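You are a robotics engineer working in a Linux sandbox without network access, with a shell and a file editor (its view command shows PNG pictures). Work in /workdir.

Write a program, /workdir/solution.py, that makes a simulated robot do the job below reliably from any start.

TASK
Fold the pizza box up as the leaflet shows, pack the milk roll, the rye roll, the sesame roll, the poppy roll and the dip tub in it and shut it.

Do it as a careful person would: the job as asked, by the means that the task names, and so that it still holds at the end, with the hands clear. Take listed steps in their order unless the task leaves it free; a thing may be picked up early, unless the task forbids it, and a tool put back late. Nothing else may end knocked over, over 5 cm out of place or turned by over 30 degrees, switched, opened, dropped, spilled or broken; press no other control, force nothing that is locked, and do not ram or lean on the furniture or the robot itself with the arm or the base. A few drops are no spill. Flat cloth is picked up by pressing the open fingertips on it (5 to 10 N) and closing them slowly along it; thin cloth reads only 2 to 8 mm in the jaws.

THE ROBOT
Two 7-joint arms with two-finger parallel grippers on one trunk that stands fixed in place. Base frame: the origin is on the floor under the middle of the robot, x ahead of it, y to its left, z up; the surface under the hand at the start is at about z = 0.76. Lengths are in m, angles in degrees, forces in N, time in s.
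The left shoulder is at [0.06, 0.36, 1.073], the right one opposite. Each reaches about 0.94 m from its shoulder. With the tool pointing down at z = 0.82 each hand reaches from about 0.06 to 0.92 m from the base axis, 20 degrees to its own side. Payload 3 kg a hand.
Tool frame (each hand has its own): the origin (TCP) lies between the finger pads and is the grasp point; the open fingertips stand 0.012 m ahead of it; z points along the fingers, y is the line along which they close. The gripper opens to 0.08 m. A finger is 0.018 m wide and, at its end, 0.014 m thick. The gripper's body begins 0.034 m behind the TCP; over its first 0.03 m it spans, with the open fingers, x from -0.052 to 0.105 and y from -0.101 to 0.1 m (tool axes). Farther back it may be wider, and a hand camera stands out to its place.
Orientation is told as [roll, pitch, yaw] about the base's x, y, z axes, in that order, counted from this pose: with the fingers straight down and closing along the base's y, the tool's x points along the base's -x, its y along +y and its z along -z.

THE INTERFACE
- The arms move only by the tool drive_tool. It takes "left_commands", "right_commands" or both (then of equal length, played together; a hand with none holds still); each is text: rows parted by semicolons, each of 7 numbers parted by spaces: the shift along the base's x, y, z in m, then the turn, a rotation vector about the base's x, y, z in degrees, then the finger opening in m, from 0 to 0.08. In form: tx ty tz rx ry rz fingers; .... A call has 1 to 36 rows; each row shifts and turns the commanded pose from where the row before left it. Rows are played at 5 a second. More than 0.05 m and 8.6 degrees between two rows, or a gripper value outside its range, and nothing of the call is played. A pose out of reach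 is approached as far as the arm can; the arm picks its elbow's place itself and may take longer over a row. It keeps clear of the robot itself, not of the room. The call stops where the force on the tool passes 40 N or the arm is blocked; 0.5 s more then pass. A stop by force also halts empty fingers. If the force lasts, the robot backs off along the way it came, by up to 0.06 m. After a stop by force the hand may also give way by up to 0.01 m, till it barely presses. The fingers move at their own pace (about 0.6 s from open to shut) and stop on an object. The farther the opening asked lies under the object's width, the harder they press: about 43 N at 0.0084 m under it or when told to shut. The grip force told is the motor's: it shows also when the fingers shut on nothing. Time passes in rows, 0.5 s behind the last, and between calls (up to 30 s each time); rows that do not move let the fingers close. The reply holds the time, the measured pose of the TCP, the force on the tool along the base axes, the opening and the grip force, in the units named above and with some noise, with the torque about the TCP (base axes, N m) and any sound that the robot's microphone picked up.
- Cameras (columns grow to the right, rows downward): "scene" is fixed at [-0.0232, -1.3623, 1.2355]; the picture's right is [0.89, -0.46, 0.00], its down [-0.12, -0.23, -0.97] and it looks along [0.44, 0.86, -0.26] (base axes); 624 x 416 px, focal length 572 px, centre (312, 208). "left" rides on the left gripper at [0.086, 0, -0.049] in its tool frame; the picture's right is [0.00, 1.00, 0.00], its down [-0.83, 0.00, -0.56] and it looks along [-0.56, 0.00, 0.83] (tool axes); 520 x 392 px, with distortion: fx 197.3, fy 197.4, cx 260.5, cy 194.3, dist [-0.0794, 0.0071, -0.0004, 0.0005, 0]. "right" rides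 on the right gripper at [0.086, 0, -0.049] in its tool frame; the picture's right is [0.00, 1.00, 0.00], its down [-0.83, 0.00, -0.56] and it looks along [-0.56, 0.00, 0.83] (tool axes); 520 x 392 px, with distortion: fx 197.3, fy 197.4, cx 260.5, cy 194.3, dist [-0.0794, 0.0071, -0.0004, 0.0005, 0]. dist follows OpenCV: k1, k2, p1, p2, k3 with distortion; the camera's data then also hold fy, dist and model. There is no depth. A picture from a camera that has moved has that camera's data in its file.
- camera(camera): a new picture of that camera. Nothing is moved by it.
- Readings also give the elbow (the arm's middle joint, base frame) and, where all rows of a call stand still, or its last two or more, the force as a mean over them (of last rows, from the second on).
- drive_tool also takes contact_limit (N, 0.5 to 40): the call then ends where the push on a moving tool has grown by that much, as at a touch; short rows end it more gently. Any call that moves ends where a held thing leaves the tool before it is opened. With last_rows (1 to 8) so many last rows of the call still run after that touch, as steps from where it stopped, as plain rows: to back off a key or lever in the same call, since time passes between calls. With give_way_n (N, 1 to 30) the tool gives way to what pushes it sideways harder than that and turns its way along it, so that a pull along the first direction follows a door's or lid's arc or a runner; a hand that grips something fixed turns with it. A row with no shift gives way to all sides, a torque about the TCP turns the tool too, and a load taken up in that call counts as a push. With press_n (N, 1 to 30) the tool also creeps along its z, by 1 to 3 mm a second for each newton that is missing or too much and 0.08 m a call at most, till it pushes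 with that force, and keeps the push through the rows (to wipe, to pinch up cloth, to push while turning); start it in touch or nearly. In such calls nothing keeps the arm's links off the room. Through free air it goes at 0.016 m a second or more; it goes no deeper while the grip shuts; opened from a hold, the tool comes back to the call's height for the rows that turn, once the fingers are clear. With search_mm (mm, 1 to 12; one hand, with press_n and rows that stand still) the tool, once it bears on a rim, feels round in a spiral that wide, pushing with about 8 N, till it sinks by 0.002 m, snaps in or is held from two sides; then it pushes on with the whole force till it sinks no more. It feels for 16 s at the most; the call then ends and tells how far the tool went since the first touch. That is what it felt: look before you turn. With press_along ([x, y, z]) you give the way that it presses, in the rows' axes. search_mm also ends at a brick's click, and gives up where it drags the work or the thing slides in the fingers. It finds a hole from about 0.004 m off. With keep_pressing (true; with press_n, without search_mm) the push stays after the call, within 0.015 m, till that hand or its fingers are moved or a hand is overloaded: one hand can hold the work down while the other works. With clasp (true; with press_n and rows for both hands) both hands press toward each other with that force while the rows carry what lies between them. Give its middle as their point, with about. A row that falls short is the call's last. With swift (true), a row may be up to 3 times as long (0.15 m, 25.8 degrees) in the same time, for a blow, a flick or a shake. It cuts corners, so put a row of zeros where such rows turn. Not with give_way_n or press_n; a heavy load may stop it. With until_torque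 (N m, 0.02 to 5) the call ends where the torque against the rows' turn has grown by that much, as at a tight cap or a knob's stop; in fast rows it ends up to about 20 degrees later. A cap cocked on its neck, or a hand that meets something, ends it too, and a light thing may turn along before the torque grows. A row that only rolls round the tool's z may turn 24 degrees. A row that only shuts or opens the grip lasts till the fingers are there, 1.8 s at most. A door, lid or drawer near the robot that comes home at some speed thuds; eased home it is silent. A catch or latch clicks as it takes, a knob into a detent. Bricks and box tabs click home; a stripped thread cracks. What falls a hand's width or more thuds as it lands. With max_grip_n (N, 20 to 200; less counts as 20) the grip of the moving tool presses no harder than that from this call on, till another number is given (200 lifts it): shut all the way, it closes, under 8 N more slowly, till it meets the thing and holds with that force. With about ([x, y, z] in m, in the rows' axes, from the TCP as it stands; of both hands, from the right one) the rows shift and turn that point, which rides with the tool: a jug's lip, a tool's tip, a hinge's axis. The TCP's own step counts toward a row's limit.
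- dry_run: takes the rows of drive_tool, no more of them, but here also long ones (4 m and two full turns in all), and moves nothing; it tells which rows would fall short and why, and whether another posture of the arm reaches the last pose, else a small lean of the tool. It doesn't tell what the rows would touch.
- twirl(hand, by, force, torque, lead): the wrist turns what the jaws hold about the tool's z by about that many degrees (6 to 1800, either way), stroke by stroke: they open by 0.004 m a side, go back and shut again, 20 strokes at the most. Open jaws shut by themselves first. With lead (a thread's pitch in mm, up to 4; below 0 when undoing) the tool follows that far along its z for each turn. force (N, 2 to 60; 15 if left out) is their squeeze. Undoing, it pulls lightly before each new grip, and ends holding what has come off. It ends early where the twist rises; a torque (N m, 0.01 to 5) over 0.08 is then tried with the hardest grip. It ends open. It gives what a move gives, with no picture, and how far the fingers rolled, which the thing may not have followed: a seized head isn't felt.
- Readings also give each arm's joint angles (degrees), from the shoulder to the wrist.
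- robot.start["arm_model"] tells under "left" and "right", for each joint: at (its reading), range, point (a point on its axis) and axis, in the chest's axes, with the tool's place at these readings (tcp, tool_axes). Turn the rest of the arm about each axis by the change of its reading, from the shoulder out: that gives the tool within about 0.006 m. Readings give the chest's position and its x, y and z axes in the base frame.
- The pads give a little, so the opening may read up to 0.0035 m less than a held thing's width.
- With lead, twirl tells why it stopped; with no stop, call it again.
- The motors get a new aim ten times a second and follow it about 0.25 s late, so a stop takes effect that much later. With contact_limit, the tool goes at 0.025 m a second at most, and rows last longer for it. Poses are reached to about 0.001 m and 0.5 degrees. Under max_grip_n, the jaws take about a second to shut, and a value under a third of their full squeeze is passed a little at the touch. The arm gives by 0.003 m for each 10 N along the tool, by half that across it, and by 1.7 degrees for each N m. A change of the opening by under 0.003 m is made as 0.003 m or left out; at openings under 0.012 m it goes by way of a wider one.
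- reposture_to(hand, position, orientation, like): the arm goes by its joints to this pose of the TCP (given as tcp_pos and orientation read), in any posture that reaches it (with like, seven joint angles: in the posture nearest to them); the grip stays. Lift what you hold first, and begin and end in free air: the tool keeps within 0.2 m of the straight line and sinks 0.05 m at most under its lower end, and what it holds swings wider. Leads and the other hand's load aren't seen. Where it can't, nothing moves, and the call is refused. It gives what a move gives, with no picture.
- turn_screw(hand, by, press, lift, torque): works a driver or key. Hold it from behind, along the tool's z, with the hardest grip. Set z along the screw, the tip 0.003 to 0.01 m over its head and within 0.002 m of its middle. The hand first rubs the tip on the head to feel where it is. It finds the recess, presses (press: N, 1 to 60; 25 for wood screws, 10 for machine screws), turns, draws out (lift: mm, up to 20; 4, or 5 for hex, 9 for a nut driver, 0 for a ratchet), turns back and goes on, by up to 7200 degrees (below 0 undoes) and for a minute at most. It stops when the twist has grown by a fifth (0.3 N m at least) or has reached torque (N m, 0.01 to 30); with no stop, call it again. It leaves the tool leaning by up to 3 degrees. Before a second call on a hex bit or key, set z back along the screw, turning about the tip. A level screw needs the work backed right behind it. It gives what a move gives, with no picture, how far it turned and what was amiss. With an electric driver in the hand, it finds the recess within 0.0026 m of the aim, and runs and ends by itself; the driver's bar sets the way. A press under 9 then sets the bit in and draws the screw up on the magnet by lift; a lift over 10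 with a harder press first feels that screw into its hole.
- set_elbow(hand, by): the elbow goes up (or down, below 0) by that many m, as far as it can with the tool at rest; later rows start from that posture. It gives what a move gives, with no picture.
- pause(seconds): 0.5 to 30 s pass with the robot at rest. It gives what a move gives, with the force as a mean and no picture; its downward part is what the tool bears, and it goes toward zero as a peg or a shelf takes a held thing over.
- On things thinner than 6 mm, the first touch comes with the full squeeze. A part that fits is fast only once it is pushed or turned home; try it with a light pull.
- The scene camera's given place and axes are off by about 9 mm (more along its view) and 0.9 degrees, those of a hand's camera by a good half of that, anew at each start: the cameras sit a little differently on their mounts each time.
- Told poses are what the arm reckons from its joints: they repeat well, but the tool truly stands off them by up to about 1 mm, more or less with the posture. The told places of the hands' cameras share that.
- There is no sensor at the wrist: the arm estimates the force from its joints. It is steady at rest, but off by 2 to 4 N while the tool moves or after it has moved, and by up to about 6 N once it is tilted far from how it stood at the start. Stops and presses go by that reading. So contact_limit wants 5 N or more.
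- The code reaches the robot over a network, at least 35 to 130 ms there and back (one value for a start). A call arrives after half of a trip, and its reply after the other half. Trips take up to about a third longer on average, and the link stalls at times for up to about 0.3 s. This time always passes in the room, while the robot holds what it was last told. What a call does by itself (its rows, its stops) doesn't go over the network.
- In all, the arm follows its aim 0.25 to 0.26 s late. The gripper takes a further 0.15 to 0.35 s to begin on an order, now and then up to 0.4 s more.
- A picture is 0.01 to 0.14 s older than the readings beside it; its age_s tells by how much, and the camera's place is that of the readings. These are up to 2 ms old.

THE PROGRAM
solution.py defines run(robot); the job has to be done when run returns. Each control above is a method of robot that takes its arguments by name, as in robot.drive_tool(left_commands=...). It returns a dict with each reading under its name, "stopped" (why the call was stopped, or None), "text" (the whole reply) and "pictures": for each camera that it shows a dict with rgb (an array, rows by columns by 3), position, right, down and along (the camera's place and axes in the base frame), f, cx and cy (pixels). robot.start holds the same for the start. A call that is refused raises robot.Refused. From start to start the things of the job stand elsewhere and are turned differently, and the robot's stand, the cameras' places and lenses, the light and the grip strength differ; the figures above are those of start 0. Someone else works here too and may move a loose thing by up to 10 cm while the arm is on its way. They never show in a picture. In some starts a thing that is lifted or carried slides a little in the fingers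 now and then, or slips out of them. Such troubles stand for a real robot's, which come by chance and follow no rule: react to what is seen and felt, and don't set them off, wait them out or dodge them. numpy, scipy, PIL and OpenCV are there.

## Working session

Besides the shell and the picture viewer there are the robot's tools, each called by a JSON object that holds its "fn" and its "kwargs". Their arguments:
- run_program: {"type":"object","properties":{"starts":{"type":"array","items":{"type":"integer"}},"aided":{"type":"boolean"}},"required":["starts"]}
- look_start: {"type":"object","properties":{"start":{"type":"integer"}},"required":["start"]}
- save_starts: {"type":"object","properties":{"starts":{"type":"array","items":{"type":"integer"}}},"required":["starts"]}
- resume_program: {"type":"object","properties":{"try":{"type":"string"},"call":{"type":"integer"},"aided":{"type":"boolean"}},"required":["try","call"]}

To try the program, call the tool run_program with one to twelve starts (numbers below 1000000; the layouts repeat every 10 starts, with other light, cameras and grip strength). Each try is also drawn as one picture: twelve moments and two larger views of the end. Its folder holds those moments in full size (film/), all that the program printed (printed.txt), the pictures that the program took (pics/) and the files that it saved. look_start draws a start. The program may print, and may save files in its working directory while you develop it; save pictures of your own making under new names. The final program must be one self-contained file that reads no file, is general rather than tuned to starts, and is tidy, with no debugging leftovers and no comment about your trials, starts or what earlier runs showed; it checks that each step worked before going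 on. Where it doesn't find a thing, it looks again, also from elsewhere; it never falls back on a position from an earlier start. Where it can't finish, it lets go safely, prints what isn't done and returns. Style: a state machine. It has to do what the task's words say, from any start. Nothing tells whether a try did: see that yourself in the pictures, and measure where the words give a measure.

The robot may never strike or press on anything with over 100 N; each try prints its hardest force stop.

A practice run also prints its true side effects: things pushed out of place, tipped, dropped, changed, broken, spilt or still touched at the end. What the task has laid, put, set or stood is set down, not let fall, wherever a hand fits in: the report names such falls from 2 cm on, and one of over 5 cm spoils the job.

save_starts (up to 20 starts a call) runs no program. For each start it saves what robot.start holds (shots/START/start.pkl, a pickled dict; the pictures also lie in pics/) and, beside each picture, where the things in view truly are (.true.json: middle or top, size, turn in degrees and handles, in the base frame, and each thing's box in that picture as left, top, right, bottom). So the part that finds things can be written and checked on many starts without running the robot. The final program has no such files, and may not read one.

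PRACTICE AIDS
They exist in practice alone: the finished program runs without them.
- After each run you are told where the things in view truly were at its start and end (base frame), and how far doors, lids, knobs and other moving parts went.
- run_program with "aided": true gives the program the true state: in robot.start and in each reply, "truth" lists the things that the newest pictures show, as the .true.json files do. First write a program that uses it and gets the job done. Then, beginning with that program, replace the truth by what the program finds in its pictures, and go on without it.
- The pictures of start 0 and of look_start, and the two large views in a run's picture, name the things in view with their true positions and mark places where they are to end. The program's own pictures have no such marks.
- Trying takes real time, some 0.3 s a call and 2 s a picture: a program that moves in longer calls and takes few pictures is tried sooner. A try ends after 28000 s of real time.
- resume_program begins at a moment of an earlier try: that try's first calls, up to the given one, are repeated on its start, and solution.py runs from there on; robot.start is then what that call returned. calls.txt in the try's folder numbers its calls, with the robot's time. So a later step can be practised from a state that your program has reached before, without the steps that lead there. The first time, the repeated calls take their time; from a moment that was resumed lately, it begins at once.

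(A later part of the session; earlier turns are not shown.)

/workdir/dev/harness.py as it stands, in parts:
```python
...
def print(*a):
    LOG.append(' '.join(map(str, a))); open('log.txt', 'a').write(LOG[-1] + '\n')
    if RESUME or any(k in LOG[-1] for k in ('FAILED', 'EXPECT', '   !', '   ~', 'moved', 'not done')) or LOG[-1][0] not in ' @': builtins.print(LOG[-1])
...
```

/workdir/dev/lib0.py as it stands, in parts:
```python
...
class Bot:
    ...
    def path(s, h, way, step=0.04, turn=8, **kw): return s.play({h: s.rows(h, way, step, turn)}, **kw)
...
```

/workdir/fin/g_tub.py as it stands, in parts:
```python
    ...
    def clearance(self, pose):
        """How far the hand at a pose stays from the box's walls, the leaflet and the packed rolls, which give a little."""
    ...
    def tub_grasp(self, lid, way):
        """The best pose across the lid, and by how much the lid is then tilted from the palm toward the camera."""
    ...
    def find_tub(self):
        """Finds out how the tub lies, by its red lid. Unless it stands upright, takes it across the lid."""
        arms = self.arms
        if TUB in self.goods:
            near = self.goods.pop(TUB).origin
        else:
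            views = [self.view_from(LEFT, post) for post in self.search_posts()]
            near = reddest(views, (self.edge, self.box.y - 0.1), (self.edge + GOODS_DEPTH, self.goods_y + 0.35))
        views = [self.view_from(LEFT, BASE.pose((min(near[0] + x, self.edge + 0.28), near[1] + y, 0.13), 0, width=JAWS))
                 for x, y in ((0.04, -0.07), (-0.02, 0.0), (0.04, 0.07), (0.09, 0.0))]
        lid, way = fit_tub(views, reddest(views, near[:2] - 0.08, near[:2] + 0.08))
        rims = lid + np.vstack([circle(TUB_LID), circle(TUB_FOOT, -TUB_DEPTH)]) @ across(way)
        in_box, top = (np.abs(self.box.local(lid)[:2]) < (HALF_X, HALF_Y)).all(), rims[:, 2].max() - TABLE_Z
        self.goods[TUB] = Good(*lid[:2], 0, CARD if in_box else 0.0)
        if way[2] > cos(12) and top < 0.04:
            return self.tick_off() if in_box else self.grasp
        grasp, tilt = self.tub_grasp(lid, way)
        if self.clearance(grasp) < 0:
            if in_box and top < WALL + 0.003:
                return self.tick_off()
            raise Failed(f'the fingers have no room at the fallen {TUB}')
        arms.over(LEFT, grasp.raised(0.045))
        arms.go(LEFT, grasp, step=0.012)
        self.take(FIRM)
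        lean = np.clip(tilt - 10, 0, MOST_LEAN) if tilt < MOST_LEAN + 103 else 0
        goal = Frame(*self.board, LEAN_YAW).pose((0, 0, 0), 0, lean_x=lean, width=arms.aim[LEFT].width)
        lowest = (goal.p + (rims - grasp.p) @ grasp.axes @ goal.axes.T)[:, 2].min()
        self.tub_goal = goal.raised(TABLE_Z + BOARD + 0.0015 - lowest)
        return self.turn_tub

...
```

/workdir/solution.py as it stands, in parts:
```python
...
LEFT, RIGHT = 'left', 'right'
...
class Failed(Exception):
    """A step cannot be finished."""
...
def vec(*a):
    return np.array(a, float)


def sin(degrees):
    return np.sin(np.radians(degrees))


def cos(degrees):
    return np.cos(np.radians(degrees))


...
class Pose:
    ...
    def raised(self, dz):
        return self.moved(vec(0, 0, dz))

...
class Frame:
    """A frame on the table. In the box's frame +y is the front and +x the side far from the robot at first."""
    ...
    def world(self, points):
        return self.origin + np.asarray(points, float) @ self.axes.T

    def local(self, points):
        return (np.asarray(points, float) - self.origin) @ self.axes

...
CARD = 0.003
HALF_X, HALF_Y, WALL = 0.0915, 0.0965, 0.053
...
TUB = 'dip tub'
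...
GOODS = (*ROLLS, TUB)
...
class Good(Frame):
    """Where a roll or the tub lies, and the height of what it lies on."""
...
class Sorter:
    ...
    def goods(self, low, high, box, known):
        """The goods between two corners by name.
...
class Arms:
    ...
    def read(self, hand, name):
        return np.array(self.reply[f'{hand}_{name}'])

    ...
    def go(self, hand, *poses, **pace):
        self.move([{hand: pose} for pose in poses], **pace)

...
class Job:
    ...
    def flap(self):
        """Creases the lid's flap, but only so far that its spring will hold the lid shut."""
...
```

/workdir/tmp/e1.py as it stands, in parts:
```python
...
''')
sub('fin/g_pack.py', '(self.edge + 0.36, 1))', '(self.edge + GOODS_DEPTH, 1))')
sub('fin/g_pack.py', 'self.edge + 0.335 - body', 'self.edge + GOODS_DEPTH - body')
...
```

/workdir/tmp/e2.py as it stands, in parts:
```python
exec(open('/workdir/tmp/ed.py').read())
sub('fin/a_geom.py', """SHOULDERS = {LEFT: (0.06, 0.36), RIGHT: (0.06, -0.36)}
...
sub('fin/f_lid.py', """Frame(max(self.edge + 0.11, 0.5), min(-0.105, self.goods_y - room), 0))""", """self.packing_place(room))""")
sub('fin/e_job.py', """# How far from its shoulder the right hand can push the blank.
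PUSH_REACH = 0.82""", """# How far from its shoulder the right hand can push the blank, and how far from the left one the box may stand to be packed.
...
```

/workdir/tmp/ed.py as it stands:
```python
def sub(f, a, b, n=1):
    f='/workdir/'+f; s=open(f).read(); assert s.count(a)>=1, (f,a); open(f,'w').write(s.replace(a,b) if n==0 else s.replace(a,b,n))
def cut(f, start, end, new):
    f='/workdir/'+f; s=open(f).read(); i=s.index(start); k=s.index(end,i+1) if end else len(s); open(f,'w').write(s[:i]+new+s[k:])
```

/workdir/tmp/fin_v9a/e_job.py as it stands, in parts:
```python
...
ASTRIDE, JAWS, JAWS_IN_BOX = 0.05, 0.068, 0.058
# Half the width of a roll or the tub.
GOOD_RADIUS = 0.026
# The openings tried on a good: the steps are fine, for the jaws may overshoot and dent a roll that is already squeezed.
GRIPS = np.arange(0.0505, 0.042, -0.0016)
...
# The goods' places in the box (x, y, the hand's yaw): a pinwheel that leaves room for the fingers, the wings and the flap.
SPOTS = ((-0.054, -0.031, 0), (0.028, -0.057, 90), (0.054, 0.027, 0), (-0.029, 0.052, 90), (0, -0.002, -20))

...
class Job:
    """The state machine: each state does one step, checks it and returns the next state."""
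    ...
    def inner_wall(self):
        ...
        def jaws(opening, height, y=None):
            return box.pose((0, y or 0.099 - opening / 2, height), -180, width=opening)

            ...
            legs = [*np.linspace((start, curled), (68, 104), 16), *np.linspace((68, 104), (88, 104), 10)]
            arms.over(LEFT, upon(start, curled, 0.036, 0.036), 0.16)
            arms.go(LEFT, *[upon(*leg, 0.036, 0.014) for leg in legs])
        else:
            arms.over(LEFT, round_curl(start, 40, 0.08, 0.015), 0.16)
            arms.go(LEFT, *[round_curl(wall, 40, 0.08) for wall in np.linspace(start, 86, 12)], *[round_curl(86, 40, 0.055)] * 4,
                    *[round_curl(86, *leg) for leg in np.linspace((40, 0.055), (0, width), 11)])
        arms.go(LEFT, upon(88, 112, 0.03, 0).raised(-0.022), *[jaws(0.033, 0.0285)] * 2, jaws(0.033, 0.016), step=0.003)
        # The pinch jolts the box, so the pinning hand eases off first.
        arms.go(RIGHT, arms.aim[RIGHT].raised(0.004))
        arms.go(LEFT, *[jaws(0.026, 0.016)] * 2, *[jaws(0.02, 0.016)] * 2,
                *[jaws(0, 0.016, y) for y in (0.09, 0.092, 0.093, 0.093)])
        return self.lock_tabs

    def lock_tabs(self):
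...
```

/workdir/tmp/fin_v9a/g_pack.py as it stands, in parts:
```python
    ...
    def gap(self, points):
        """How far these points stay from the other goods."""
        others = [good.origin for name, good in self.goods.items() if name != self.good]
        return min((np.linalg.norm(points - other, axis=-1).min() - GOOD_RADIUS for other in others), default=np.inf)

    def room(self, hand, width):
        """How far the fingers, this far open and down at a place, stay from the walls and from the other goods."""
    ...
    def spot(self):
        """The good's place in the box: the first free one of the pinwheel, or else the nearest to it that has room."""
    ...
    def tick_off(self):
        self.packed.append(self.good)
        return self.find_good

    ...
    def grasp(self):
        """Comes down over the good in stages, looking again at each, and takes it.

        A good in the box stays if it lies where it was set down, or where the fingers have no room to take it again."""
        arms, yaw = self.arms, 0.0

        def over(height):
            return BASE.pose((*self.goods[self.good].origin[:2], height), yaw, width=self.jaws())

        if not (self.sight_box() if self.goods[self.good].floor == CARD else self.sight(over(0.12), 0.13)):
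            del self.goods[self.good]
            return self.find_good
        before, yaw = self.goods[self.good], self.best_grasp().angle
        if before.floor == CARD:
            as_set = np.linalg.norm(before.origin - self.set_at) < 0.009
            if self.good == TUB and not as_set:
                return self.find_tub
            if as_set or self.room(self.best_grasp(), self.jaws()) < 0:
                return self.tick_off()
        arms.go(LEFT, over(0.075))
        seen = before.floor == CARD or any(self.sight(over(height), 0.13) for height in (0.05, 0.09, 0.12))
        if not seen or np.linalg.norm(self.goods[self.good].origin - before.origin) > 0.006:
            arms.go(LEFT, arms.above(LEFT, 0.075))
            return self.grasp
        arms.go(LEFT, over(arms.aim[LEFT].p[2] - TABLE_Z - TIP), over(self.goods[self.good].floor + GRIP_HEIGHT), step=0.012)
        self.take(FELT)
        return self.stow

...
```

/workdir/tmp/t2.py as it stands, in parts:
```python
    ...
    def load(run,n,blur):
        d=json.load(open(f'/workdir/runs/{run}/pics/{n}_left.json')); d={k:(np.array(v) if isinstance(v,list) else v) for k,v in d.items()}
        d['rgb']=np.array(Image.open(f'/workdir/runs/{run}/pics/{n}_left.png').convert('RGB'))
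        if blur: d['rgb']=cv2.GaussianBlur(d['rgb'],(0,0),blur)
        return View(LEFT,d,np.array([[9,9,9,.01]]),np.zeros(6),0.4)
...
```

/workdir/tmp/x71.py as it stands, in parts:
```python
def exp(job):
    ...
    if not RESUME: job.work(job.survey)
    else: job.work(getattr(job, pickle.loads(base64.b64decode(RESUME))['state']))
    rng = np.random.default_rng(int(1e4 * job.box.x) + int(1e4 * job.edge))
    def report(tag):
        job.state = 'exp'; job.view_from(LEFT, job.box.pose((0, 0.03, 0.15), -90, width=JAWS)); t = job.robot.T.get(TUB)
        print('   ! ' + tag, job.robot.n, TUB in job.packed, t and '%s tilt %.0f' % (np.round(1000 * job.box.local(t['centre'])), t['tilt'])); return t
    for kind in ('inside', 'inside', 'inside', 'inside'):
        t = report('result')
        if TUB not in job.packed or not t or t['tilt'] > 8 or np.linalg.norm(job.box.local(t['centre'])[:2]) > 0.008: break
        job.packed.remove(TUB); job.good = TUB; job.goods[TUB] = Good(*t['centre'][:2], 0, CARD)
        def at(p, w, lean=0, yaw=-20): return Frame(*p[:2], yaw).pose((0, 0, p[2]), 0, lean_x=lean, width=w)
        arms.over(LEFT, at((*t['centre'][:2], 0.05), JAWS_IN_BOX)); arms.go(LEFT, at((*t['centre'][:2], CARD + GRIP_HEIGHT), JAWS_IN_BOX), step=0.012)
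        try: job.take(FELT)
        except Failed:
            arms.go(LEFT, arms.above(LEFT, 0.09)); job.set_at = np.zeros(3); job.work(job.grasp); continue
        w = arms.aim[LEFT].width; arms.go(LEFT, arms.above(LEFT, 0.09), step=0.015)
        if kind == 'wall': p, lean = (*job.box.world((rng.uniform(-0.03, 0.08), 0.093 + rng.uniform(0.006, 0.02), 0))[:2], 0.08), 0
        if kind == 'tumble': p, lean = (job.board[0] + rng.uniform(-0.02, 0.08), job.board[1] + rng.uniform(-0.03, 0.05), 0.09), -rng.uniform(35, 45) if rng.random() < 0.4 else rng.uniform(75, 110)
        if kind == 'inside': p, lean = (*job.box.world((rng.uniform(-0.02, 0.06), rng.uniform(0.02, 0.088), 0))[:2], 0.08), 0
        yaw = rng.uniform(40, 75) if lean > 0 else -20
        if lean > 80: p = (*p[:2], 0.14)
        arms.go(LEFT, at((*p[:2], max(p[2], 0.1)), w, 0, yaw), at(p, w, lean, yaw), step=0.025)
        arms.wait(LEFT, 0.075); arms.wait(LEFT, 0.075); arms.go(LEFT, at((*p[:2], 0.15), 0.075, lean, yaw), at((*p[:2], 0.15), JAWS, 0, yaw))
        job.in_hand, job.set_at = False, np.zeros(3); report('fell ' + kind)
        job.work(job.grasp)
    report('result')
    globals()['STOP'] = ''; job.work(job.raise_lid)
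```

```bash
cd /workdir && python - <<'E'
exec(open('/workdir/tmp/ed.py').read())
sub('fin/e_job.py','(-0.029, 0.052, 90), (0, -0.002, -20))','(0, -0.002, -20), (-0.026, 0.05, 90))')
sub('fin/e_job.py','''        # The pinch jolts the box, so the pinning hand eases off first.
        arms.go(RIGHT, arms.aim[RIGHT].raised(0.004))
''','''        # The pinch jolts the box, so the pinning hand lifts off meanwhile.
        arms.go(RIGHT, arms.aim[RIGHT].raised(0.012), step=0.004)
''')
sub('fin/e_job.py','''                *[jaws(0, 0.016, y) for y in (0.09, 0.092, 0.093, 0.093)])
''','''                *[jaws(0, 0.016, y) for y in (0.09, 0.092, 0.093, 0.093)])
        arms.go(RIGHT, arms.aim[RIGHT].raised(-0.008), step=0.002)
''')
sub('fin/g_pack.py','''            as_set = np.linalg.norm(before.origin - self.set_at) < 0.009
            if self.good == TUB and not as_set:
                return self.find_tub
            if as_set or self.room''','''            off = np.linalg.norm(before.origin - self.set_at)
            if self.good == TUB and off > 0.005:
                return self.find_tub
            if off < 0.009 or self.room''')
cut('fin/g_tub.py','        in_box, top =','        arms.over(LEFT, grasp','''        x, y, z = self.box.local(rims).T
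        in_box, upright = abs(x.mean()) < HALF_X and abs(y.mean()) < HALF_Y, way[2] > cos(12) and z.max() < 0.04
        self.goods[TUB] = Good(*lid[:2], 0, CARD if in_box else 0.0)
        if upright and not in_box:
            return self.grasp
        if upright and max(abs(x).max(), y.max()) < LID_CLEAR:
            return self.tick_off()
        grasp, tilt = self.tub_grasp(lid, way)
        if self.clearance(grasp) < 0:
            if in_box and z.max() < WALL + 0.003:
                return self.tick_off()
            raise Failed(f'the fingers have no room at the fallen {TUB}')
''')
sub('fin/g_tub.py','''Unless it stands upright, takes it across the lid."""''','''If it is tipped or in the way of the box's lid, takes it up."""''')
sub('fin/e_job.py','''# Half the width of a roll or the tub.
GOOD_RADIUS = 0.026
''','''# Half the width of a roll or the tub, and how far from the box's middle they stay clear of the lid's wings and flap.
GOOD_RADIUS, LID_CLEAR = 0.026, 0.0815
''')
s=open('/workdir/tmp/x71.py').read()
s=s.replace("np.linalg.norm(job.box.local(t['centre'])[:2]) > 0.008: break","np.linalg.norm(job.box.local(t['centre'])[:2] - SPOTS[4][:2]) > 0.012: break")
s=s.replace("def at(p, w, lean=0, yaw=-20)","def at(p, w, lean=0, yaw=-90)").replace("if lean > 0 else -20","if lean > 0 else -90")
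s=s.replace("p, lean = (*job.box.world((rng.uniform(-0.02, 0.06), rng.uniform(0.02, 0.088), 0))[:2], 0.08), 0",
 "y = rng.uniform(0.055, 0.092); p, lean = (*job.box.world((-0.026 + (y - 0.05) * rng.uniform(0.6, 1.4), y, 0))[:2], 0.08), 0; print('   ! drop at', np.round(1000 * job.box.local(p)[:2]))")
open('/workdir/tmp/x71.py','w').write(s)
E
grep -n "SPOTS\[GOODS" dev/harness.py | cut -c1-80; python mk.py STOP=raise_lid RETRY=1 VERBOSE=0 EXP=x71 && python - <<'E'
import sys; sys.path.insert(0,'/workdir')
from solution import *
import solution as S, pickle
class R: 
    start=pickle.load(open('/workdir/shots/0/start.pkl','rb')); Refused=Exception
j=Job(R); j.edge=0.4; j.box=Frame(0.511,-0.107,0)
for n in GOODS:
    j.good=n; p=j.spot(); sys.stdout.write('%s %s %.0f gap %.1f room %.1f\n'%(n,np.round(1000*j.box.local(p.origin)[:2]),p.angle,1000*j.gap(p.origin),1000*j.room(p,JAWS_IN_BOX))); j.goods[n]=p
def way(t,h): return vec(sin(t)*cos(h),sin(t)*sin(h),cos(t))
for x in (-0.03,-0.015,0,0.015,0.03):
    out=[]
    for t,h in ((0,0),(177,0),(76,90),(76,-90),(76,120),(76,60),(76,-120),(76,-60)):
        w=way(t,h); c=j.box.world((x,0.059 if t in (0,177) else 0.065,0.016 if t in (0,177) else 0.027)); lid=c+0.0115*w
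        j.goods[TUB]=Good(*lid[:2],0,CARD); p,tilt=j.tub_grasp(lid,w); out.append('%5.1f'%(1000*j.clearance(p)))
    sys.stdout.write('%6.3f '%x+' '.join(out)+'\n')
E
```

```text
78:        if true: print('   see', self.robot.n, self.good, found and '%s yaw %
milk roll [-54. -31.] 0 gap inf room 5.1
rye roll [ 28. -57.] 90 gap 60.0 room 6.6
sesame roll [54. 27.] 0 gap 61.9 room 3.6
poppy roll [ 0. -2.] -20 gap 35.3 room 5.9
dip tub [-26.  50.] 90 gap 32.1 room 8.6
-0.030   2.1   2.7   2.1   2.1  -4.0  -4.0  -2.8   1.5
-0.015   5.7   5.2   2.6   8.0  -4.0  -4.0   5.1   5.1
 0.000   6.6   5.6   2.6   5.7  -4.0  -4.0  -0.9   5.1
 0.015   5.0   5.6   2.6   5.8  -4.0  -4.0  -9.7   5.1
 0.030   2.1   1.5   2.1  -2.7  -4.0  -4.0  -7.1  -4.0
```

{"fn": "run_program", "kwargs": {"starts": [3001,3015,3090,3064,7564,7908,6009,3036,3067,3023], "aided": true}}

```text
start 3001: the program ran to its end; ended at 1388 s after 855 calls; force stops 0; side effects: none; picture: runs/154_start3001/film.png
truly, at the start (base frame, m): pizza box middle [0.627, -0.154, 0.761], turned 165.0 degrees; milk roll middle [0.487, 0.222, 0.782], turned -90.0 degrees; pizza box inside top [0.626, -0.155, 0.763], turned 165.0 degrees; rye roll middle [0.487, 0.138, 0.781], turned -65.0 degrees; sesame roll middle [0.573, 0.222, 0.781], turned -40.0 degrees; poppy roll middle [0.573, 0.138, 0.781], turned -15.0 degrees; dip tub middle [0.671, 0.109, 0.773], turned -81.0 degrees; bread board middle [0.53, 0.18, 0.764], turned -90.0 degrees; pizza box right side middle [0.513, -0.124, 0.761], turned to 0.0 degrees (shut 90.0, open 0.0); pizza box right front ear middle [0.543, -0.005, 0.761], turned to -0.0 degrees (shut 90.0, open 0.0); pizza box leaflet middle [0.83, 0.26, 0.893],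 turned -75.0 degrees; pizza box front wall middle [0.658, -0.034, 0.761], turned to -0.0 degrees (shut 90.0, open 0.0); pizza box right back ear middle [0.482, -0.243, 0.761], turned to 0.0 degrees (shut 90.0, open 0.0); pizza box back wall middle [0.596, -0.273, 0.761], turned to -0.0 degrees (shut 90.0, open 0.0); pizza box wall top middle [0.665, -0.005, 0.761], turned to -0.0 degrees (shut 90.0, open 0.0); pizza box inner wall middle [0.673, 0.023, 0.761], turned to -0.0 degrees (shut 90.0, open 0.0)
truly, at the end (base frame, m): pizza box wall top middle [0.517, -0.012, 0.815], turned to 88.7 degrees (shut 90.0, open 0.0); pizza box lid middle [0.517, -0.113, 0.814], turned to 92.9 degrees (shut 90.0, open 0.0); pizza box lid flap middle [0.517, -0.02, 0.791], turned to 86.9 degrees (shut 90.0, open 0.0); pizza box inner wall middle [0.517, -0.016, 0.789], turned to 90.5 degrees (shut 90.0, open 0.0); pizza box front wall middle [0.517, -0.009, 0.788], turned to 89.5 degrees (shut 90.0, open 0.0); pizza box right lid wing middle [0.431, -0.109, 0.793], turned to 92.2 degrees (shut 90.0, open 0.0); pizza box left lid wing middle [0.603, -0.11, 0.793], turned to 91.7 degrees (shut 90.0, open 0.0); pizza box right side middle [0.425, -0.105, 0.788], turned to 89.7 degrees (shut 90.0, open 0.0); pizza box left side middle [0.608, -0.106, 0.788], turned to 89.8 degrees (shut 90.0, open 0.0); pizza box back wall middle [0.516, -0.203, 0.788], turned to 87.7 degrees (shut 90.0, open 0.0); bread board middle [0.53, 0.18, 0.764], turned -90.0 degrees
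truly, parts that move: pizza box right side turns from 90 (shut) to 0 (open) degrees: 0 at the start, 0 to 155.2 on the way, 89.7 at the end; pizza box right front ear turns from 90 (shut) to 0 (open) degrees: -0 at the start, -52.5 to 162.3 on the way, 89.6 at the end; pizza box front wall turns from 90 (shut) to 0 (open) degrees: -0 at the start, -0.3 to 90.5 on the way, 89.5 at the end; pizza box right back ear turns from 90 (shut) to 0 (open) degrees: 0 at the start, -59.4 to 162.5 on the way, 89.5 at the end; pizza box back wall turns from 90 (shut) to 0 (open) degrees: -0 at the start, -0.1 to 90.5 on the way, 87.7 at the end; pizza box wall top turns from 90 (shut) to 0 (open) degrees: -0 at the start, -0 to 97.2 on the way, 88.7 at the end; pizza box inner wall turns from 90 (shut) to 0 (open) degrees: -0 at the start, -0 to 105.9 on the way, 90.5 at the end; pizza box left side turns from 90 (shut) to 0 (open) degrees: 0 at the start, -0.1 to 156.3 on the way, 89.8 at the end
   moved dip tub [-40. -64.] 0.0 hand z 0.05
   ! result 448 True [-25.  48.  16.] tilt 0
   ! drop at [-7. 73.]
   ! fell inside 463 False [-10.  66.  27.] tilt 76
   moved dip tub [15. 18.] -0.003 hand z 0.125
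   ! tub 486 at [ 0.502 -0.038  0.785] tilt 74 heading -90 err [ 1.  2. -2.] tilt 76
   ! tub grasp yaw 90 lean 0 tilt 74 clear 5.3 skew 0.01
   ! tub 512 at [0.531 0.195 0.78 ] tilt 2 heading -139 err [ 2.  0. -1.] tilt 0
   ! result 536 True [-25.  49.  16.] tilt 0
   ! drop at [-4. 71.]
   ! fell inside 551 False [-8. 70. 26.] tilt 76
   moved dip tub [17. 21.] -0.013 hand z 0.125
   ! tub 574 at [ 0.504 -0.035  0.785] tilt 74 heading -89 err [ 1.  1. -1.] tilt 76
   ! tub grasp yaw 90 lean 0 tilt 74 clear 6.6 skew -0.01
   ! tub 600 at [0.527 0.189 0.781] tilt 1 heading -170 err [ 1.  1. -0.] tilt 0
   ! result 624 True [-25.  50.  16.] tilt 0
   ! drop at [-14.  68.]
   ! fell inside 639 False [-14.  57.  27.] tilt 76
   ! tub 662 at [ 0.498 -0.048  0.786] tilt 75 heading -91 err [ 1.  1. -1.] tilt 76
   ! tub grasp yaw 90 lean 0 tilt 75 clear 2.8 skew 0.01
   ! tub 688 at [0.53  0.192 0.78 ] tilt 2 heading -153 err [ 1.  1. -1.] tilt 0
   ! result 712 True [-25.  50.  16.] tilt 0
   ! drop at [ 3. 71.]
   ! fell inside 727 False [ 5. 63. 27.] tilt 76
   moved dip tub [30. 13.] -0.009 hand z 0.125
   ! tub 750 at [ 0.517 -0.042  0.785] tilt 74 heading -88 err [ 1.  1. -2.] tilt 76
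   ! tub grasp yaw -75 lean 0 tilt -74 clear 6.9 skew -0.21
   ! tub 776 at [0.543 0.144 0.79 ] tilt 73 heading 36 err [ 0.  1. -2.] tilt 76
   ! tub grasp yaw -145 lean 15 tilt 58 clear 70.8 skew -0.01
   ! tub 802 at [0.532 0.192 0.78 ] tilt 1 heading 160 err [ 1.  0. -1.] tilt 0
   ! result 826 True [-26.  49.  16.] tilt 0

start 3015: the program ran to its end; ended at 1298 s after 803 calls; force stops 0; side effects: none; picture: runs/154_start3015/film.png
truly, at the start (base frame, m): pizza box middle [0.717, -0.247, 0.761], turned -176.0 degrees; milk roll middle [0.582, 0.175, 0.782], turned -87.0 degrees; pizza box inside top [0.717, -0.249, 0.763], turned -176.0 degrees; rye roll middle [0.587, 0.091, 0.781], turned -62.0 degrees; sesame roll middle [0.668, 0.18, 0.781], turned -37.0 degrees; poppy roll middle [0.672, 0.096, 0.781], turned -12.0 degrees; dip tub middle [0.775, 0.09, 0.773], turned -90.0 degrees; bread board middle [0.627, 0.136, 0.764], turned -87.0 degrees; pizza box right side middle [0.599, -0.256, 0.761], turned to 0.0 degrees (shut 90.0, open 0.0); pizza box right front ear middle [0.59, -0.134, 0.761], turned to -0.0 degrees (shut 90.0, open 0.0); pizza box right back ear middle [0.608, -0.378, 0.761], turned to 0.0 degrees (shut 90.0, open 0.0); pizza box front wall middle [0.707, -0.124, 0.761], turned to -0.0 degrees (shut 90.0, open 0.0); pizza box back wall middle [0.726, -0.37, 0.761], turned to -0.0 degrees (shut 90.0, open 0.0); pizza box wall top middle [0.705, -0.094, 0.761], turned to -0.0 degrees (shut 90.0, open 0.0); pizza box inner wall middle [0.703, -0.065, 0.761], turned to -0.0 degrees (shut 90.0, open 0.0); pizza box right lid wing middle [0.627, -0.499, 0.761], turned to 0.0 degrees (shut 90.0, open 0.0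)
truly, at the end (base frame, m): pizza box wall top middle [0.615, -0.01, 0.815], turned to 87.7 degrees (shut 90.0, open 0.0); pizza box lid middle [0.615, -0.111, 0.814], turned to 92.8 degrees (shut 90.0, open 0.0); pizza box lid flap middle [0.615, -0.018, 0.791], turned to 87.0 degrees (shut 90.0, open 0.0); pizza box inner wall middle [0.615, -0.014, 0.789], turned to 91.6 degrees (shut 90.0, open 0.0); pizza box front wall middle [0.615, -0.007, 0.788], turned to 89.5 degrees (shut 90.0, open 0.0); pizza box right lid wing middle [0.529, -0.107, 0.793], turned to 92.3 degrees (shut 90.0, open 0.0); pizza box right side middle [0.523, -0.103, 0.788], turned to 89.6 degrees (shut 90.0, open 0.0); pizza box left side middle [0.706, -0.104, 0.788], turned to 89.8 degrees (shut 90.0, open 0.0); pizza box back wall middle [0.614, -0.201, 0.788], turned to 87.6 degrees (shut 90.0, open 0.0); bread board middle [0.627, 0.136, 0.764], turned -87.0 degrees; pizza box leaflet middle [0.93, 0.21, 0.893], turned -75.0 degrees
truly, parts that move: pizza box right side turns from 90 (shut) to 0 (open) degrees: 0 at the start, 0 to 155.3 on the way, 89.6 at the end; pizza box right front ear turns from 90 (shut) to 0 (open) degrees: -0 at the start, -52.1 to 161.3 on the way, 89.6 at the end; pizza box right back ear turns from 90 (shut) to 0 (open) degrees: 0 at the start, -59.6 to 163.5 on the way, 89.5 at the end; pizza box front wall turns from 90 (shut) to 0 (open) degrees: -0 at the start, -0.5 to 90.5 on the way, 89.5 at the end; pizza box back wall turns from 90 (shut) to 0 (open) degrees: -0 at the start, -0.1 to 90.5 on the way, 87.6 at the end; pizza box wall top turns from 90 (shut) to 0 (open) degrees: -0 at the start, -0 to 97.3 on the way, 87.7 at the end; pizza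 box inner wall turns from 90 (shut) to 0 (open) degrees: -0 at the start, -0 to 109.1 on the way, 91.6 at the end; pizza box right lid wing turns from 90 (shut) to 0 (open) degrees: 0 at the start, 0 to 172 on the way, 92.3 at the end
   ! result 450 True [-26.  48.  16.] tilt 0
   ! drop at [ 1. 84.]
   ! fell inside 465 False [ 3. 72. 28.] tilt 84
   moved dip tub [29. 24.] -0.004 hand z 0.125
   ! tub 488 at [ 0.613 -0.03   0.787] tilt 83 heading -91 err [ 1.  2. -1.] tilt 84
   ! tub grasp yaw 90 lean 0 tilt 83 clear 5.2 skew 0.02
   ! tub 514 at [0.637 0.145 0.779] tilt 1 heading -96 err [ 1.  2. -2.] tilt 0
   ! result 536 True [-26.  48.  16.] tilt 0
   ! drop at [ 6. 74.]
   ! fell inside 551 False [11. 70. 27.] tilt 76
   moved dip tub [37. 21.] -0.012 hand z 0.125
   ! tub 574 at [ 0.622 -0.033  0.785] tilt 74 heading -92 err [ 2.  2. -2.] tilt 76
   ! tub grasp yaw 90 lean 0 tilt 74 clear 2.9 skew 0.03
   ! tub 600 at [0.639 0.147 0.779] tilt 0 heading 20 err [ 1.  2. -2.] tilt 0
   ! result 624 True [-26.  48.  16.] tilt 0
   ! drop at [-19.  55.]
   ! fell inside 639 False [-19.  54.  16.] tilt 0
   ! tub 649 at [ 0.593 -0.049  0.776] tilt 3 heading 170 err [ 3.  1. -0.] tilt 0
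   ! tub grasp yaw -75 lean 0 tilt 1 clear 8.6 skew -0.05
   ! tub 675 at [0.633 0.129 0.78 ] tilt 2 heading 98 err [ 1.  1. -1.] tilt 0
   ! result 699 True [-25.  49.  16.] tilt 0
   ! drop at [-17.  59.]
   ! fell inside 714 False [-16.  58.  16.] tilt 0
   ! tub 724 at [ 0.594 -0.045  0.777] tilt 3 heading 123 err [1. 1. 1.] tilt 0
   ! tub grasp yaw -75 lean 0 tilt 3 clear 5.1 skew -0.02
   ! tub 750 at [0.632 0.127 0.78 ] tilt 2 heading 6 err [ 1.  2. -1.] tilt 0
   ! result 774 True [-25.  48.  16.] tilt 0

start 3090: the program ran to its end; ended at 1325 s after 834 calls; force stops 0; side effects: none; picture: runs/154_start3090/film.png
truly, at the start (base frame, m): pizza box middle [0.604, -0.255, 0.761], turned -178.0 degrees; milk roll middle [0.475, 0.112, 0.782], turned -80.0 degrees; pizza box inside top [0.604, -0.256, 0.763], turned -178.0 degrees; rye roll middle [0.489, 0.03, 0.781], turned -55.0 degrees; sesame roll middle [0.56, 0.127, 0.781], turned -30.0 degrees; poppy roll middle [0.574, 0.044, 0.781], turned -5.0 degrees; dip tub middle [0.669, 0.04, 0.773], turned -88.0 degrees; bread board middle [0.525, 0.078, 0.764], turned -80.0 degrees; pizza box back wall middle [0.608, -0.378, 0.761], turned to -0.0 degrees (shut 90.0, open 0.0); pizza box right back ear middle [0.49, -0.381, 0.761], turned to 0.0 degrees (shut 90.0, open 0.0); pizza box right side middle [0.486, -0.258, 0.761], turned to 0.0 degrees (shut 90.0, open 0.0); pizza box left back ear middle [0.726, -0.373, 0.761], turned to 0.0 degrees (shut 90.0, open 0.0); pizza box left side middle [0.722, -0.251, 0.761], turned to 0.0 degrees (shut 90.0, open 0.0); pizza box lid middle [0.612, -0.496, 0.761], turned to 0.0 degrees (shut 90.0, open 0.0); pizza box leaflet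 middle [0.829, 0.158, 0.893], turned -79.0 degrees; pizza box right lid wing middle [0.504, -0.503, 0.761], turned to 0.0 degrees (shut 90.0, open 0.0)
truly, at the end (base frame, m): pizza box wall top middle [0.516, -0.052, 0.815], turned to 88.3 degrees (shut 90.0, open 0.0); pizza box lid middle [0.516, -0.153, 0.814], turned to 92.8 degrees (shut 90.0, open 0.0); pizza box lid flap middle [0.516, -0.061, 0.791], turned to 86.9 degrees (shut 90.0, open 0.0); pizza box inner wall middle [0.516, -0.056, 0.789], turned to 90.9 degrees (shut 90.0, open 0.0); pizza box front wall middle [0.516, -0.049, 0.788], turned to 89.5 degrees (shut 90.0, open 0.0); pizza box right lid wing middle [0.43, -0.149, 0.793], turned to 92.2 degrees (shut 90.0, open 0.0); pizza box left lid wing middle [0.602, -0.15, 0.793], turned to 91.7 degrees (shut 90.0, open 0.0); pizza box right side middle [0.424, -0.146, 0.788], turned to 89.6 degrees (shut 90.0, open 0.0); pizza box left side middle [0.607, -0.146, 0.788], turned to 89.6 degrees (shut 90.0, open 0.0); pizza box back wall middle [0.515, -0.244, 0.788], turned to 87.6 degrees (shut 90.0, open 0.0); bread board middle [0.525, 0.078, 0.764], turned -80.0 degrees; pizza box leaflet middle [0.829, 0.158, 0.893], turned -79.0 degrees
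truly, parts that move: pizza box back wall turns from 90 (shut) to 0 (open) degrees: -0 at the start, -1.6 to 90.5 on the way, 87.6 at the end; pizza box right back ear turns from 90 (shut) to 0 (open) degrees: 0 at the start, -59.4 to 162.5 on the way, 89.5 at the end; pizza box right side turns from 90 (shut) to 0 (open) degrees: 0 at the start, 0 to 155.2 on the way, 89.6 at the end; pizza box left back ear turns from 90 (shut) to 0 (open) degrees: 0 at the start, -55.3 to 163.7 on the way, 89.5 at the end; pizza box left side turns from 90 (shut) to 0 (open) degrees: 0 at the start, -0.1 to 156.6 on the way, 89.6 at the end; pizza box lid turns from 90 (shut) to 0 (open) degrees: 0 at the start, -2 to 92.8 on the way, 92.8 at the end; pizza box right lid wing turns from 90 (shut) to 0 (open) degrees: 0 at the start, 0 to 172 on the way, 92.2 at the end; pizza box front wall turns from 90 (shut) to 0 (open) degrees: -0 at the start, -0.4 to 90.5 on the way, 89.5 at the end
   ! result 440 True [-26.  49.  16.] tilt 0
   ! drop at [17. 92.]
   ! fell inside 455 False [16. 74. 28.] tilt 85
   moved dip tub [42. 25.] -0.006 hand z 0.125
   ! tub 478 at [ 0.526 -0.071  0.787] tilt 83 heading -91 err [ 1.  1. -1.] tilt 85
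   ! tub grasp yaw 90 lean 0 tilt 83 clear 6.0 skew 0.01
   ! tub 504 at [0.526 0.093 0.78 ] tilt 1 heading -139 err [ 1.  1. -1.] tilt 0
   ! result 528 True [-26.  49.  16.] tilt 0
   ! drop at [12. 81.]
   ! fell inside 543 False [12. 67. 27.] tilt 76
   moved dip tub [38. 18.] -0.013 hand z 0.125
   ! tub 566 at [ 0.523 -0.077  0.784] tilt 74 heading -91 err [ 2.  2. -3.] tilt 76
   ! tub grasp yaw 90 lean 0 tilt 74 clear 0.3 skew 0.02
   ! tub 592 at [0.524 0.087 0.78 ] tilt 1 heading -157 err [ 1.  1. -1.] tilt 0
   ! result 616 True [-25.  49.  16.] tilt 0
   ! drop at [10. 81.]
   ! fell inside 631 False [11. 65. 27.] tilt 76
   moved dip tub [36. 16.] -0.011 hand z 0.125
   ! tub 654 at [ 0.521 -0.08   0.784] tilt 74 heading -91 err [ 1.  1. -3.] tilt 76
   ! tub grasp yaw -80 lean 0 tilt -74 clear 4.4 skew -0.18
   ! tub 680 at [0.504 0.068 0.79 ] tilt 75 heading 64 err [ 0.  0. -2.] tilt 76
   ! tub grasp yaw -115 lean 15 tilt 60 clear 72.5 skew 0.02
   ! tub 706 at [0.527 0.089 0.78 ] tilt 2 heading -158 err [ 2.  1. -1.] tilt 0
   ! result 730 True [-26.  49.  16.] tilt 0
   ! drop at [-16.  62.]
   ! fell inside 745 False [-16.  61.  16.] tilt 0
   ! tub 755 at [ 0.494 -0.084  0.776] tilt 1 heading -109 err [1. 1. 0.] tilt 0
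   ! tub grasp yaw -100 lean 0 tilt -1 clear 7.3 skew -0.00
   ! tub 781 at [0.518 0.073 0.779] tilt 2 heading -158 err [ 2.  1. -2.] tilt 0
   ! result 805 True [-27.  49.  16.] tilt 0

start 3064: the program ran to its end; ended at 1351 s after 851 calls; force stops 0; side effects: none; picture: runs/154_start3064/film.png
truly, at the start (base frame, m): pizza box middle [0.563, -0.32, 0.761], turned -164.0 degrees; milk roll middle [0.487, 0.072, 0.782], turned -90.0 degrees; pizza box inside top [0.564, -0.322, 0.763], turned -164.0 degrees; rye roll middle [0.487, -0.012, 0.781], turned -65.0 degrees; sesame roll middle [0.573, 0.072, 0.781], turned -40.0 degrees; poppy roll middle [0.573, -0.012, 0.781], turned -15.0 degrees; dip tub middle [0.666, -0.011, 0.773], turned -77.0 degrees; pizza box right side middle [0.449, -0.352, 0.761], turned to 0.0 degrees (shut 90.0, open 0.0); pizza box right back ear middle [0.483, -0.47, 0.761], turned to 0.0 degrees (shut 90.0, open 0.0); pizza box right front ear middle [0.417, -0.234, 0.761], turned to -0.0 degrees (shut 90.0, open 0.0); pizza box back wall middle [0.596, -0.439, 0.761], turned to -0.0 degrees (shut 90.0, open 0.0); pizza box front wall middle [0.53, -0.201, 0.761], turned to -0.0 degrees (shut 90.0, open 0.0); pizza box wall top middle [0.522, -0.172, 0.761], turned to -0.0 degrees (shut 90.0, open 0.0); pizza box inner wall middle [0.514, -0.144, 0.761], turned to 0.0 degrees (shut 90.0, open 0.0); bread board middle [0.53, 0.03, 0.764], turned -90.0 degrees; pizza box left side middle [0.677, -0.288, 0.761], turned to 0.0 degrees (shut 90.0, open 0.0)
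truly, at the end (base frame, m): pizza box wall top middle [0.518, -0.097, 0.815], turned to 88.8 degrees (shut 90.0, open 0.0); pizza box lid middle [0.518, -0.197, 0.814], turned to 92.8 degrees (shut 90.0, open 0.0); pizza box lid flap middle [0.518, -0.105, 0.791], turned to 86.9 degrees (shut 90.0, open 0.0); pizza box inner wall middle [0.518, -0.1, 0.789], turned to 90.5 degrees (shut 90.0, open 0.0); pizza box front wall middle [0.518, -0.093, 0.788], turned to 89.5 degrees (shut 90.0, open 0.0); pizza box right lid wing middle [0.432, -0.194, 0.793], turned to 91.3 degrees (shut 90.0, open 0.0); pizza box right side middle [0.427, -0.19, 0.788], turned to 90.1 degrees (shut 90.0, open 0.0); pizza box left side middle [0.61, -0.19, 0.788], turned to 89.7 degrees (shut 90.0, open 0.0); pizza box back wall middle [0.519, -0.288, 0.788], turned to 87.6 degrees (shut 90.0, open 0.0); bread board middle [0.53, 0.03, 0.764], turned -90.0 degrees; pizza box leaflet middle [0.83, 0.11, 0.893], turned -75.0 degrees
truly, parts that move: pizza box right side turns from 90 (shut) to 0 (open) degrees: 0 at the start, 0 to 155.2 on the way, 90.1 at the end; pizza box right back ear turns from 90 (shut) to 0 (open) degrees: 0 at the start, -59.6 to 162.5 on the way, 89.5 at the end; pizza box right front ear turns from 90 (shut) to 0 (open) degrees: -0 at the start, -52.4 to 162.8 on the way, 89.6 at the end; pizza box back wall turns from 90 (shut) to 0 (open) degrees: -0 at the start, -0.1 to 90.5 on the way, 87.6 at the end; pizza box front wall turns from 90 (shut) to 0 (open) degrees: -0 at the start, -0.3 to 90.5 on the way, 89.5 at the end; pizza box wall top turns from 90 (shut) to 0 (open) degrees: -0 at the start, -0 to 97.7 on the way, 88.8 at the end; pizza box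 inner wall turns from 90 (shut) to 0 (open) degrees: 0 at the start, 0 to 108.8 on the way, 90.5 at the end; pizza box left side turns from 90 (shut) to 0 (open) degrees: 0 at the start, -0.1 to 156.6 on the way, 89.7 at the end
   ! result 444 True [-26.  50.  16.] tilt 0
   ! drop at [-12.  71.]
   ! fell inside 459 False [-12.  69.  27.] tilt 76
   moved dip tub [14. 20.] -0.011 hand z 0.125
   ! tub 482 at [ 0.495 -0.122  0.786] tilt 74 heading -90 err [-2. -0. -1.] tilt 76
   ! tub grasp yaw 90 lean 0 tilt 74 clear 6.6 skew -0.01
   ! tub 508 at [0.544 0.035 0.78 ] tilt 2 heading -49 err [-1. -1. -1.] tilt 0
   ! result 532 True [-26.  50.  16.] tilt 0
   ! drop at [-13.  71.]
   ! fell inside 547 False [-13.  71.  27.] tilt 76
   moved dip tub [13. 22.] -0.012 hand z 0.125
   ! tub 570 at [ 0.495 -0.121  0.786] tilt 75 heading -91 err [-1. -1. -1.] tilt 76
   ! tub grasp yaw 90 lean 0 tilt 75 clear 7.9 skew 0.01
   ! tub 596 at [0.541 0.031 0.779] tilt 1 heading -87 err [ 0. -0. -2.] tilt 0
   ! result 620 True [-26.  50.  16.] tilt 0
   ! drop at [-5. 81.]
   ! fell inside 635 False [-5. 64. 27.] tilt 76
   moved dip tub [21. 15.] -0.006 hand z 0.125
   ! tub 658 at [ 0.504 -0.128  0.785] tilt 74 heading -90 err [-0. -1. -2.] tilt 76
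   ! tub grasp yaw -80 lean 0 tilt -74 clear 4.2 skew -0.17
   ! tub 684 at [0.526 0.011 0.79 ] tilt 74 heading 64 err [ 0. -2. -2.] tilt 76
   ! tub grasp yaw -115 lean 15 tilt 59 clear 65.2 skew 0.02
   ! tub 710 at [0.546 0.028 0.781] tilt 2 heading -71 err [-1. -1. -0.] tilt 0
   ! result 734 True [-25.  51.  16.] tilt 0
   ! drop at [22. 90.]
   ! fell inside 749 False [23. 76. 29.] tilt 88
   moved dip tub [48. 26.] -0.003 hand z 0.125
   ! tub 772 at [ 0.531 -0.116  0.788] tilt 87 heading -89 err [-1. -1. -1.] tilt 88
   ! tub grasp yaw 90 lean 0 tilt 87 clear 6.2 skew -0.01
   ! tub 798 at [0.546 0.028 0.78 ] tilt 2 heading -50 err [ 0. -1. -1.] tilt 0
   ! result 822 True [-24.  50.  16.] tilt 0

start 7564: the program ran to its end; ended at 1371 s after 861 calls; force stops 0; side effects: none; picture: runs/154_start7564/film.png
truly, at the start (base frame, m): pizza box middle [0.563, -0.32, 0.761], turned -164.0 degrees; milk roll middle [0.487, 0.072, 0.782], turned -90.0 degrees; pizza box inside top [0.564, -0.322, 0.763], turned -164.0 degrees; rye roll middle [0.487, -0.012, 0.781], turned -65.0 degrees; sesame roll middle [0.573, 0.072, 0.781], turned -40.0 degrees; poppy roll middle [0.573, -0.012, 0.781], turned -15.0 degrees; dip tub middle [0.666, -0.011, 0.773], turned -77.0 degrees; pizza box leaflet middle [0.83, 0.11, 0.893], turned -75.0 degrees; pizza box right side middle [0.449, -0.352, 0.761], turned to 0.0 degrees (shut 90.0, open 0.0); pizza box front wall middle [0.53, -0.201, 0.761], turned to -0.0 degrees (shut 90.0, open 0.0); pizza box right front ear middle [0.417, -0.234, 0.761], turned to -0.0 degrees (shut 90.0, open 0.0); pizza box wall top middle [0.522, -0.172, 0.761], turned to -0.0 degrees (shut 90.0, open 0.0);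 pizza box back wall middle [0.596, -0.439, 0.761], turned to -0.0 degrees (shut 90.0, open 0.0); pizza box right back ear middle [0.483, -0.47, 0.761], turned to 0.0 degrees (shut 90.0, open 0.0); pizza box inner wall middle [0.514, -0.144, 0.761], turned to 0.0 degrees (shut 90.0, open 0.0); pizza box left side middle [0.677, -0.288, 0.761], turned to 0.0 degrees (shut 90.0, open 0.0)
truly, at the end (base frame, m): pizza box wall top middle [0.517, -0.091, 0.815], turned to 87.6 degrees (shut 90.0, open 0.0); pizza box lid middle [0.517, -0.192, 0.814], turned to 92.9 degrees (shut 90.0, open 0.0); pizza box lid flap middle [0.517, -0.1, 0.791], turned to 86.9 degrees (shut 90.0, open 0.0); pizza box inner wall middle [0.517, -0.095, 0.789], turned to 91.6 degrees (shut 90.0, open 0.0); pizza box front wall middle [0.517, -0.088, 0.788], turned to 89.5 degrees (shut 90.0, open 0.0); pizza box right lid wing middle [0.43, -0.188, 0.793], turned to 91.6 degrees (shut 90.0, open 0.0); pizza box left lid wing middle [0.603, -0.189, 0.793], turned to 91.4 degrees (shut 90.0, open 0.0); pizza box right side middle [0.425, -0.185, 0.788], turned to 89.8 degrees (shut 90.0, open 0.0); pizza box left side middle [0.608, -0.185, 0.788], turned to 90.0 degrees (shut 90.0, open 0.0); pizza box back wall middle [0.517, -0.283, 0.788], turned to 87.6 degrees (shut 90.0, open 0.0); bread board middle [0.53, 0.03, 0.764], turned -90.0 degrees; pizza box leaflet middle [0.83, 0.11, 0.893], turned -75.0 degrees
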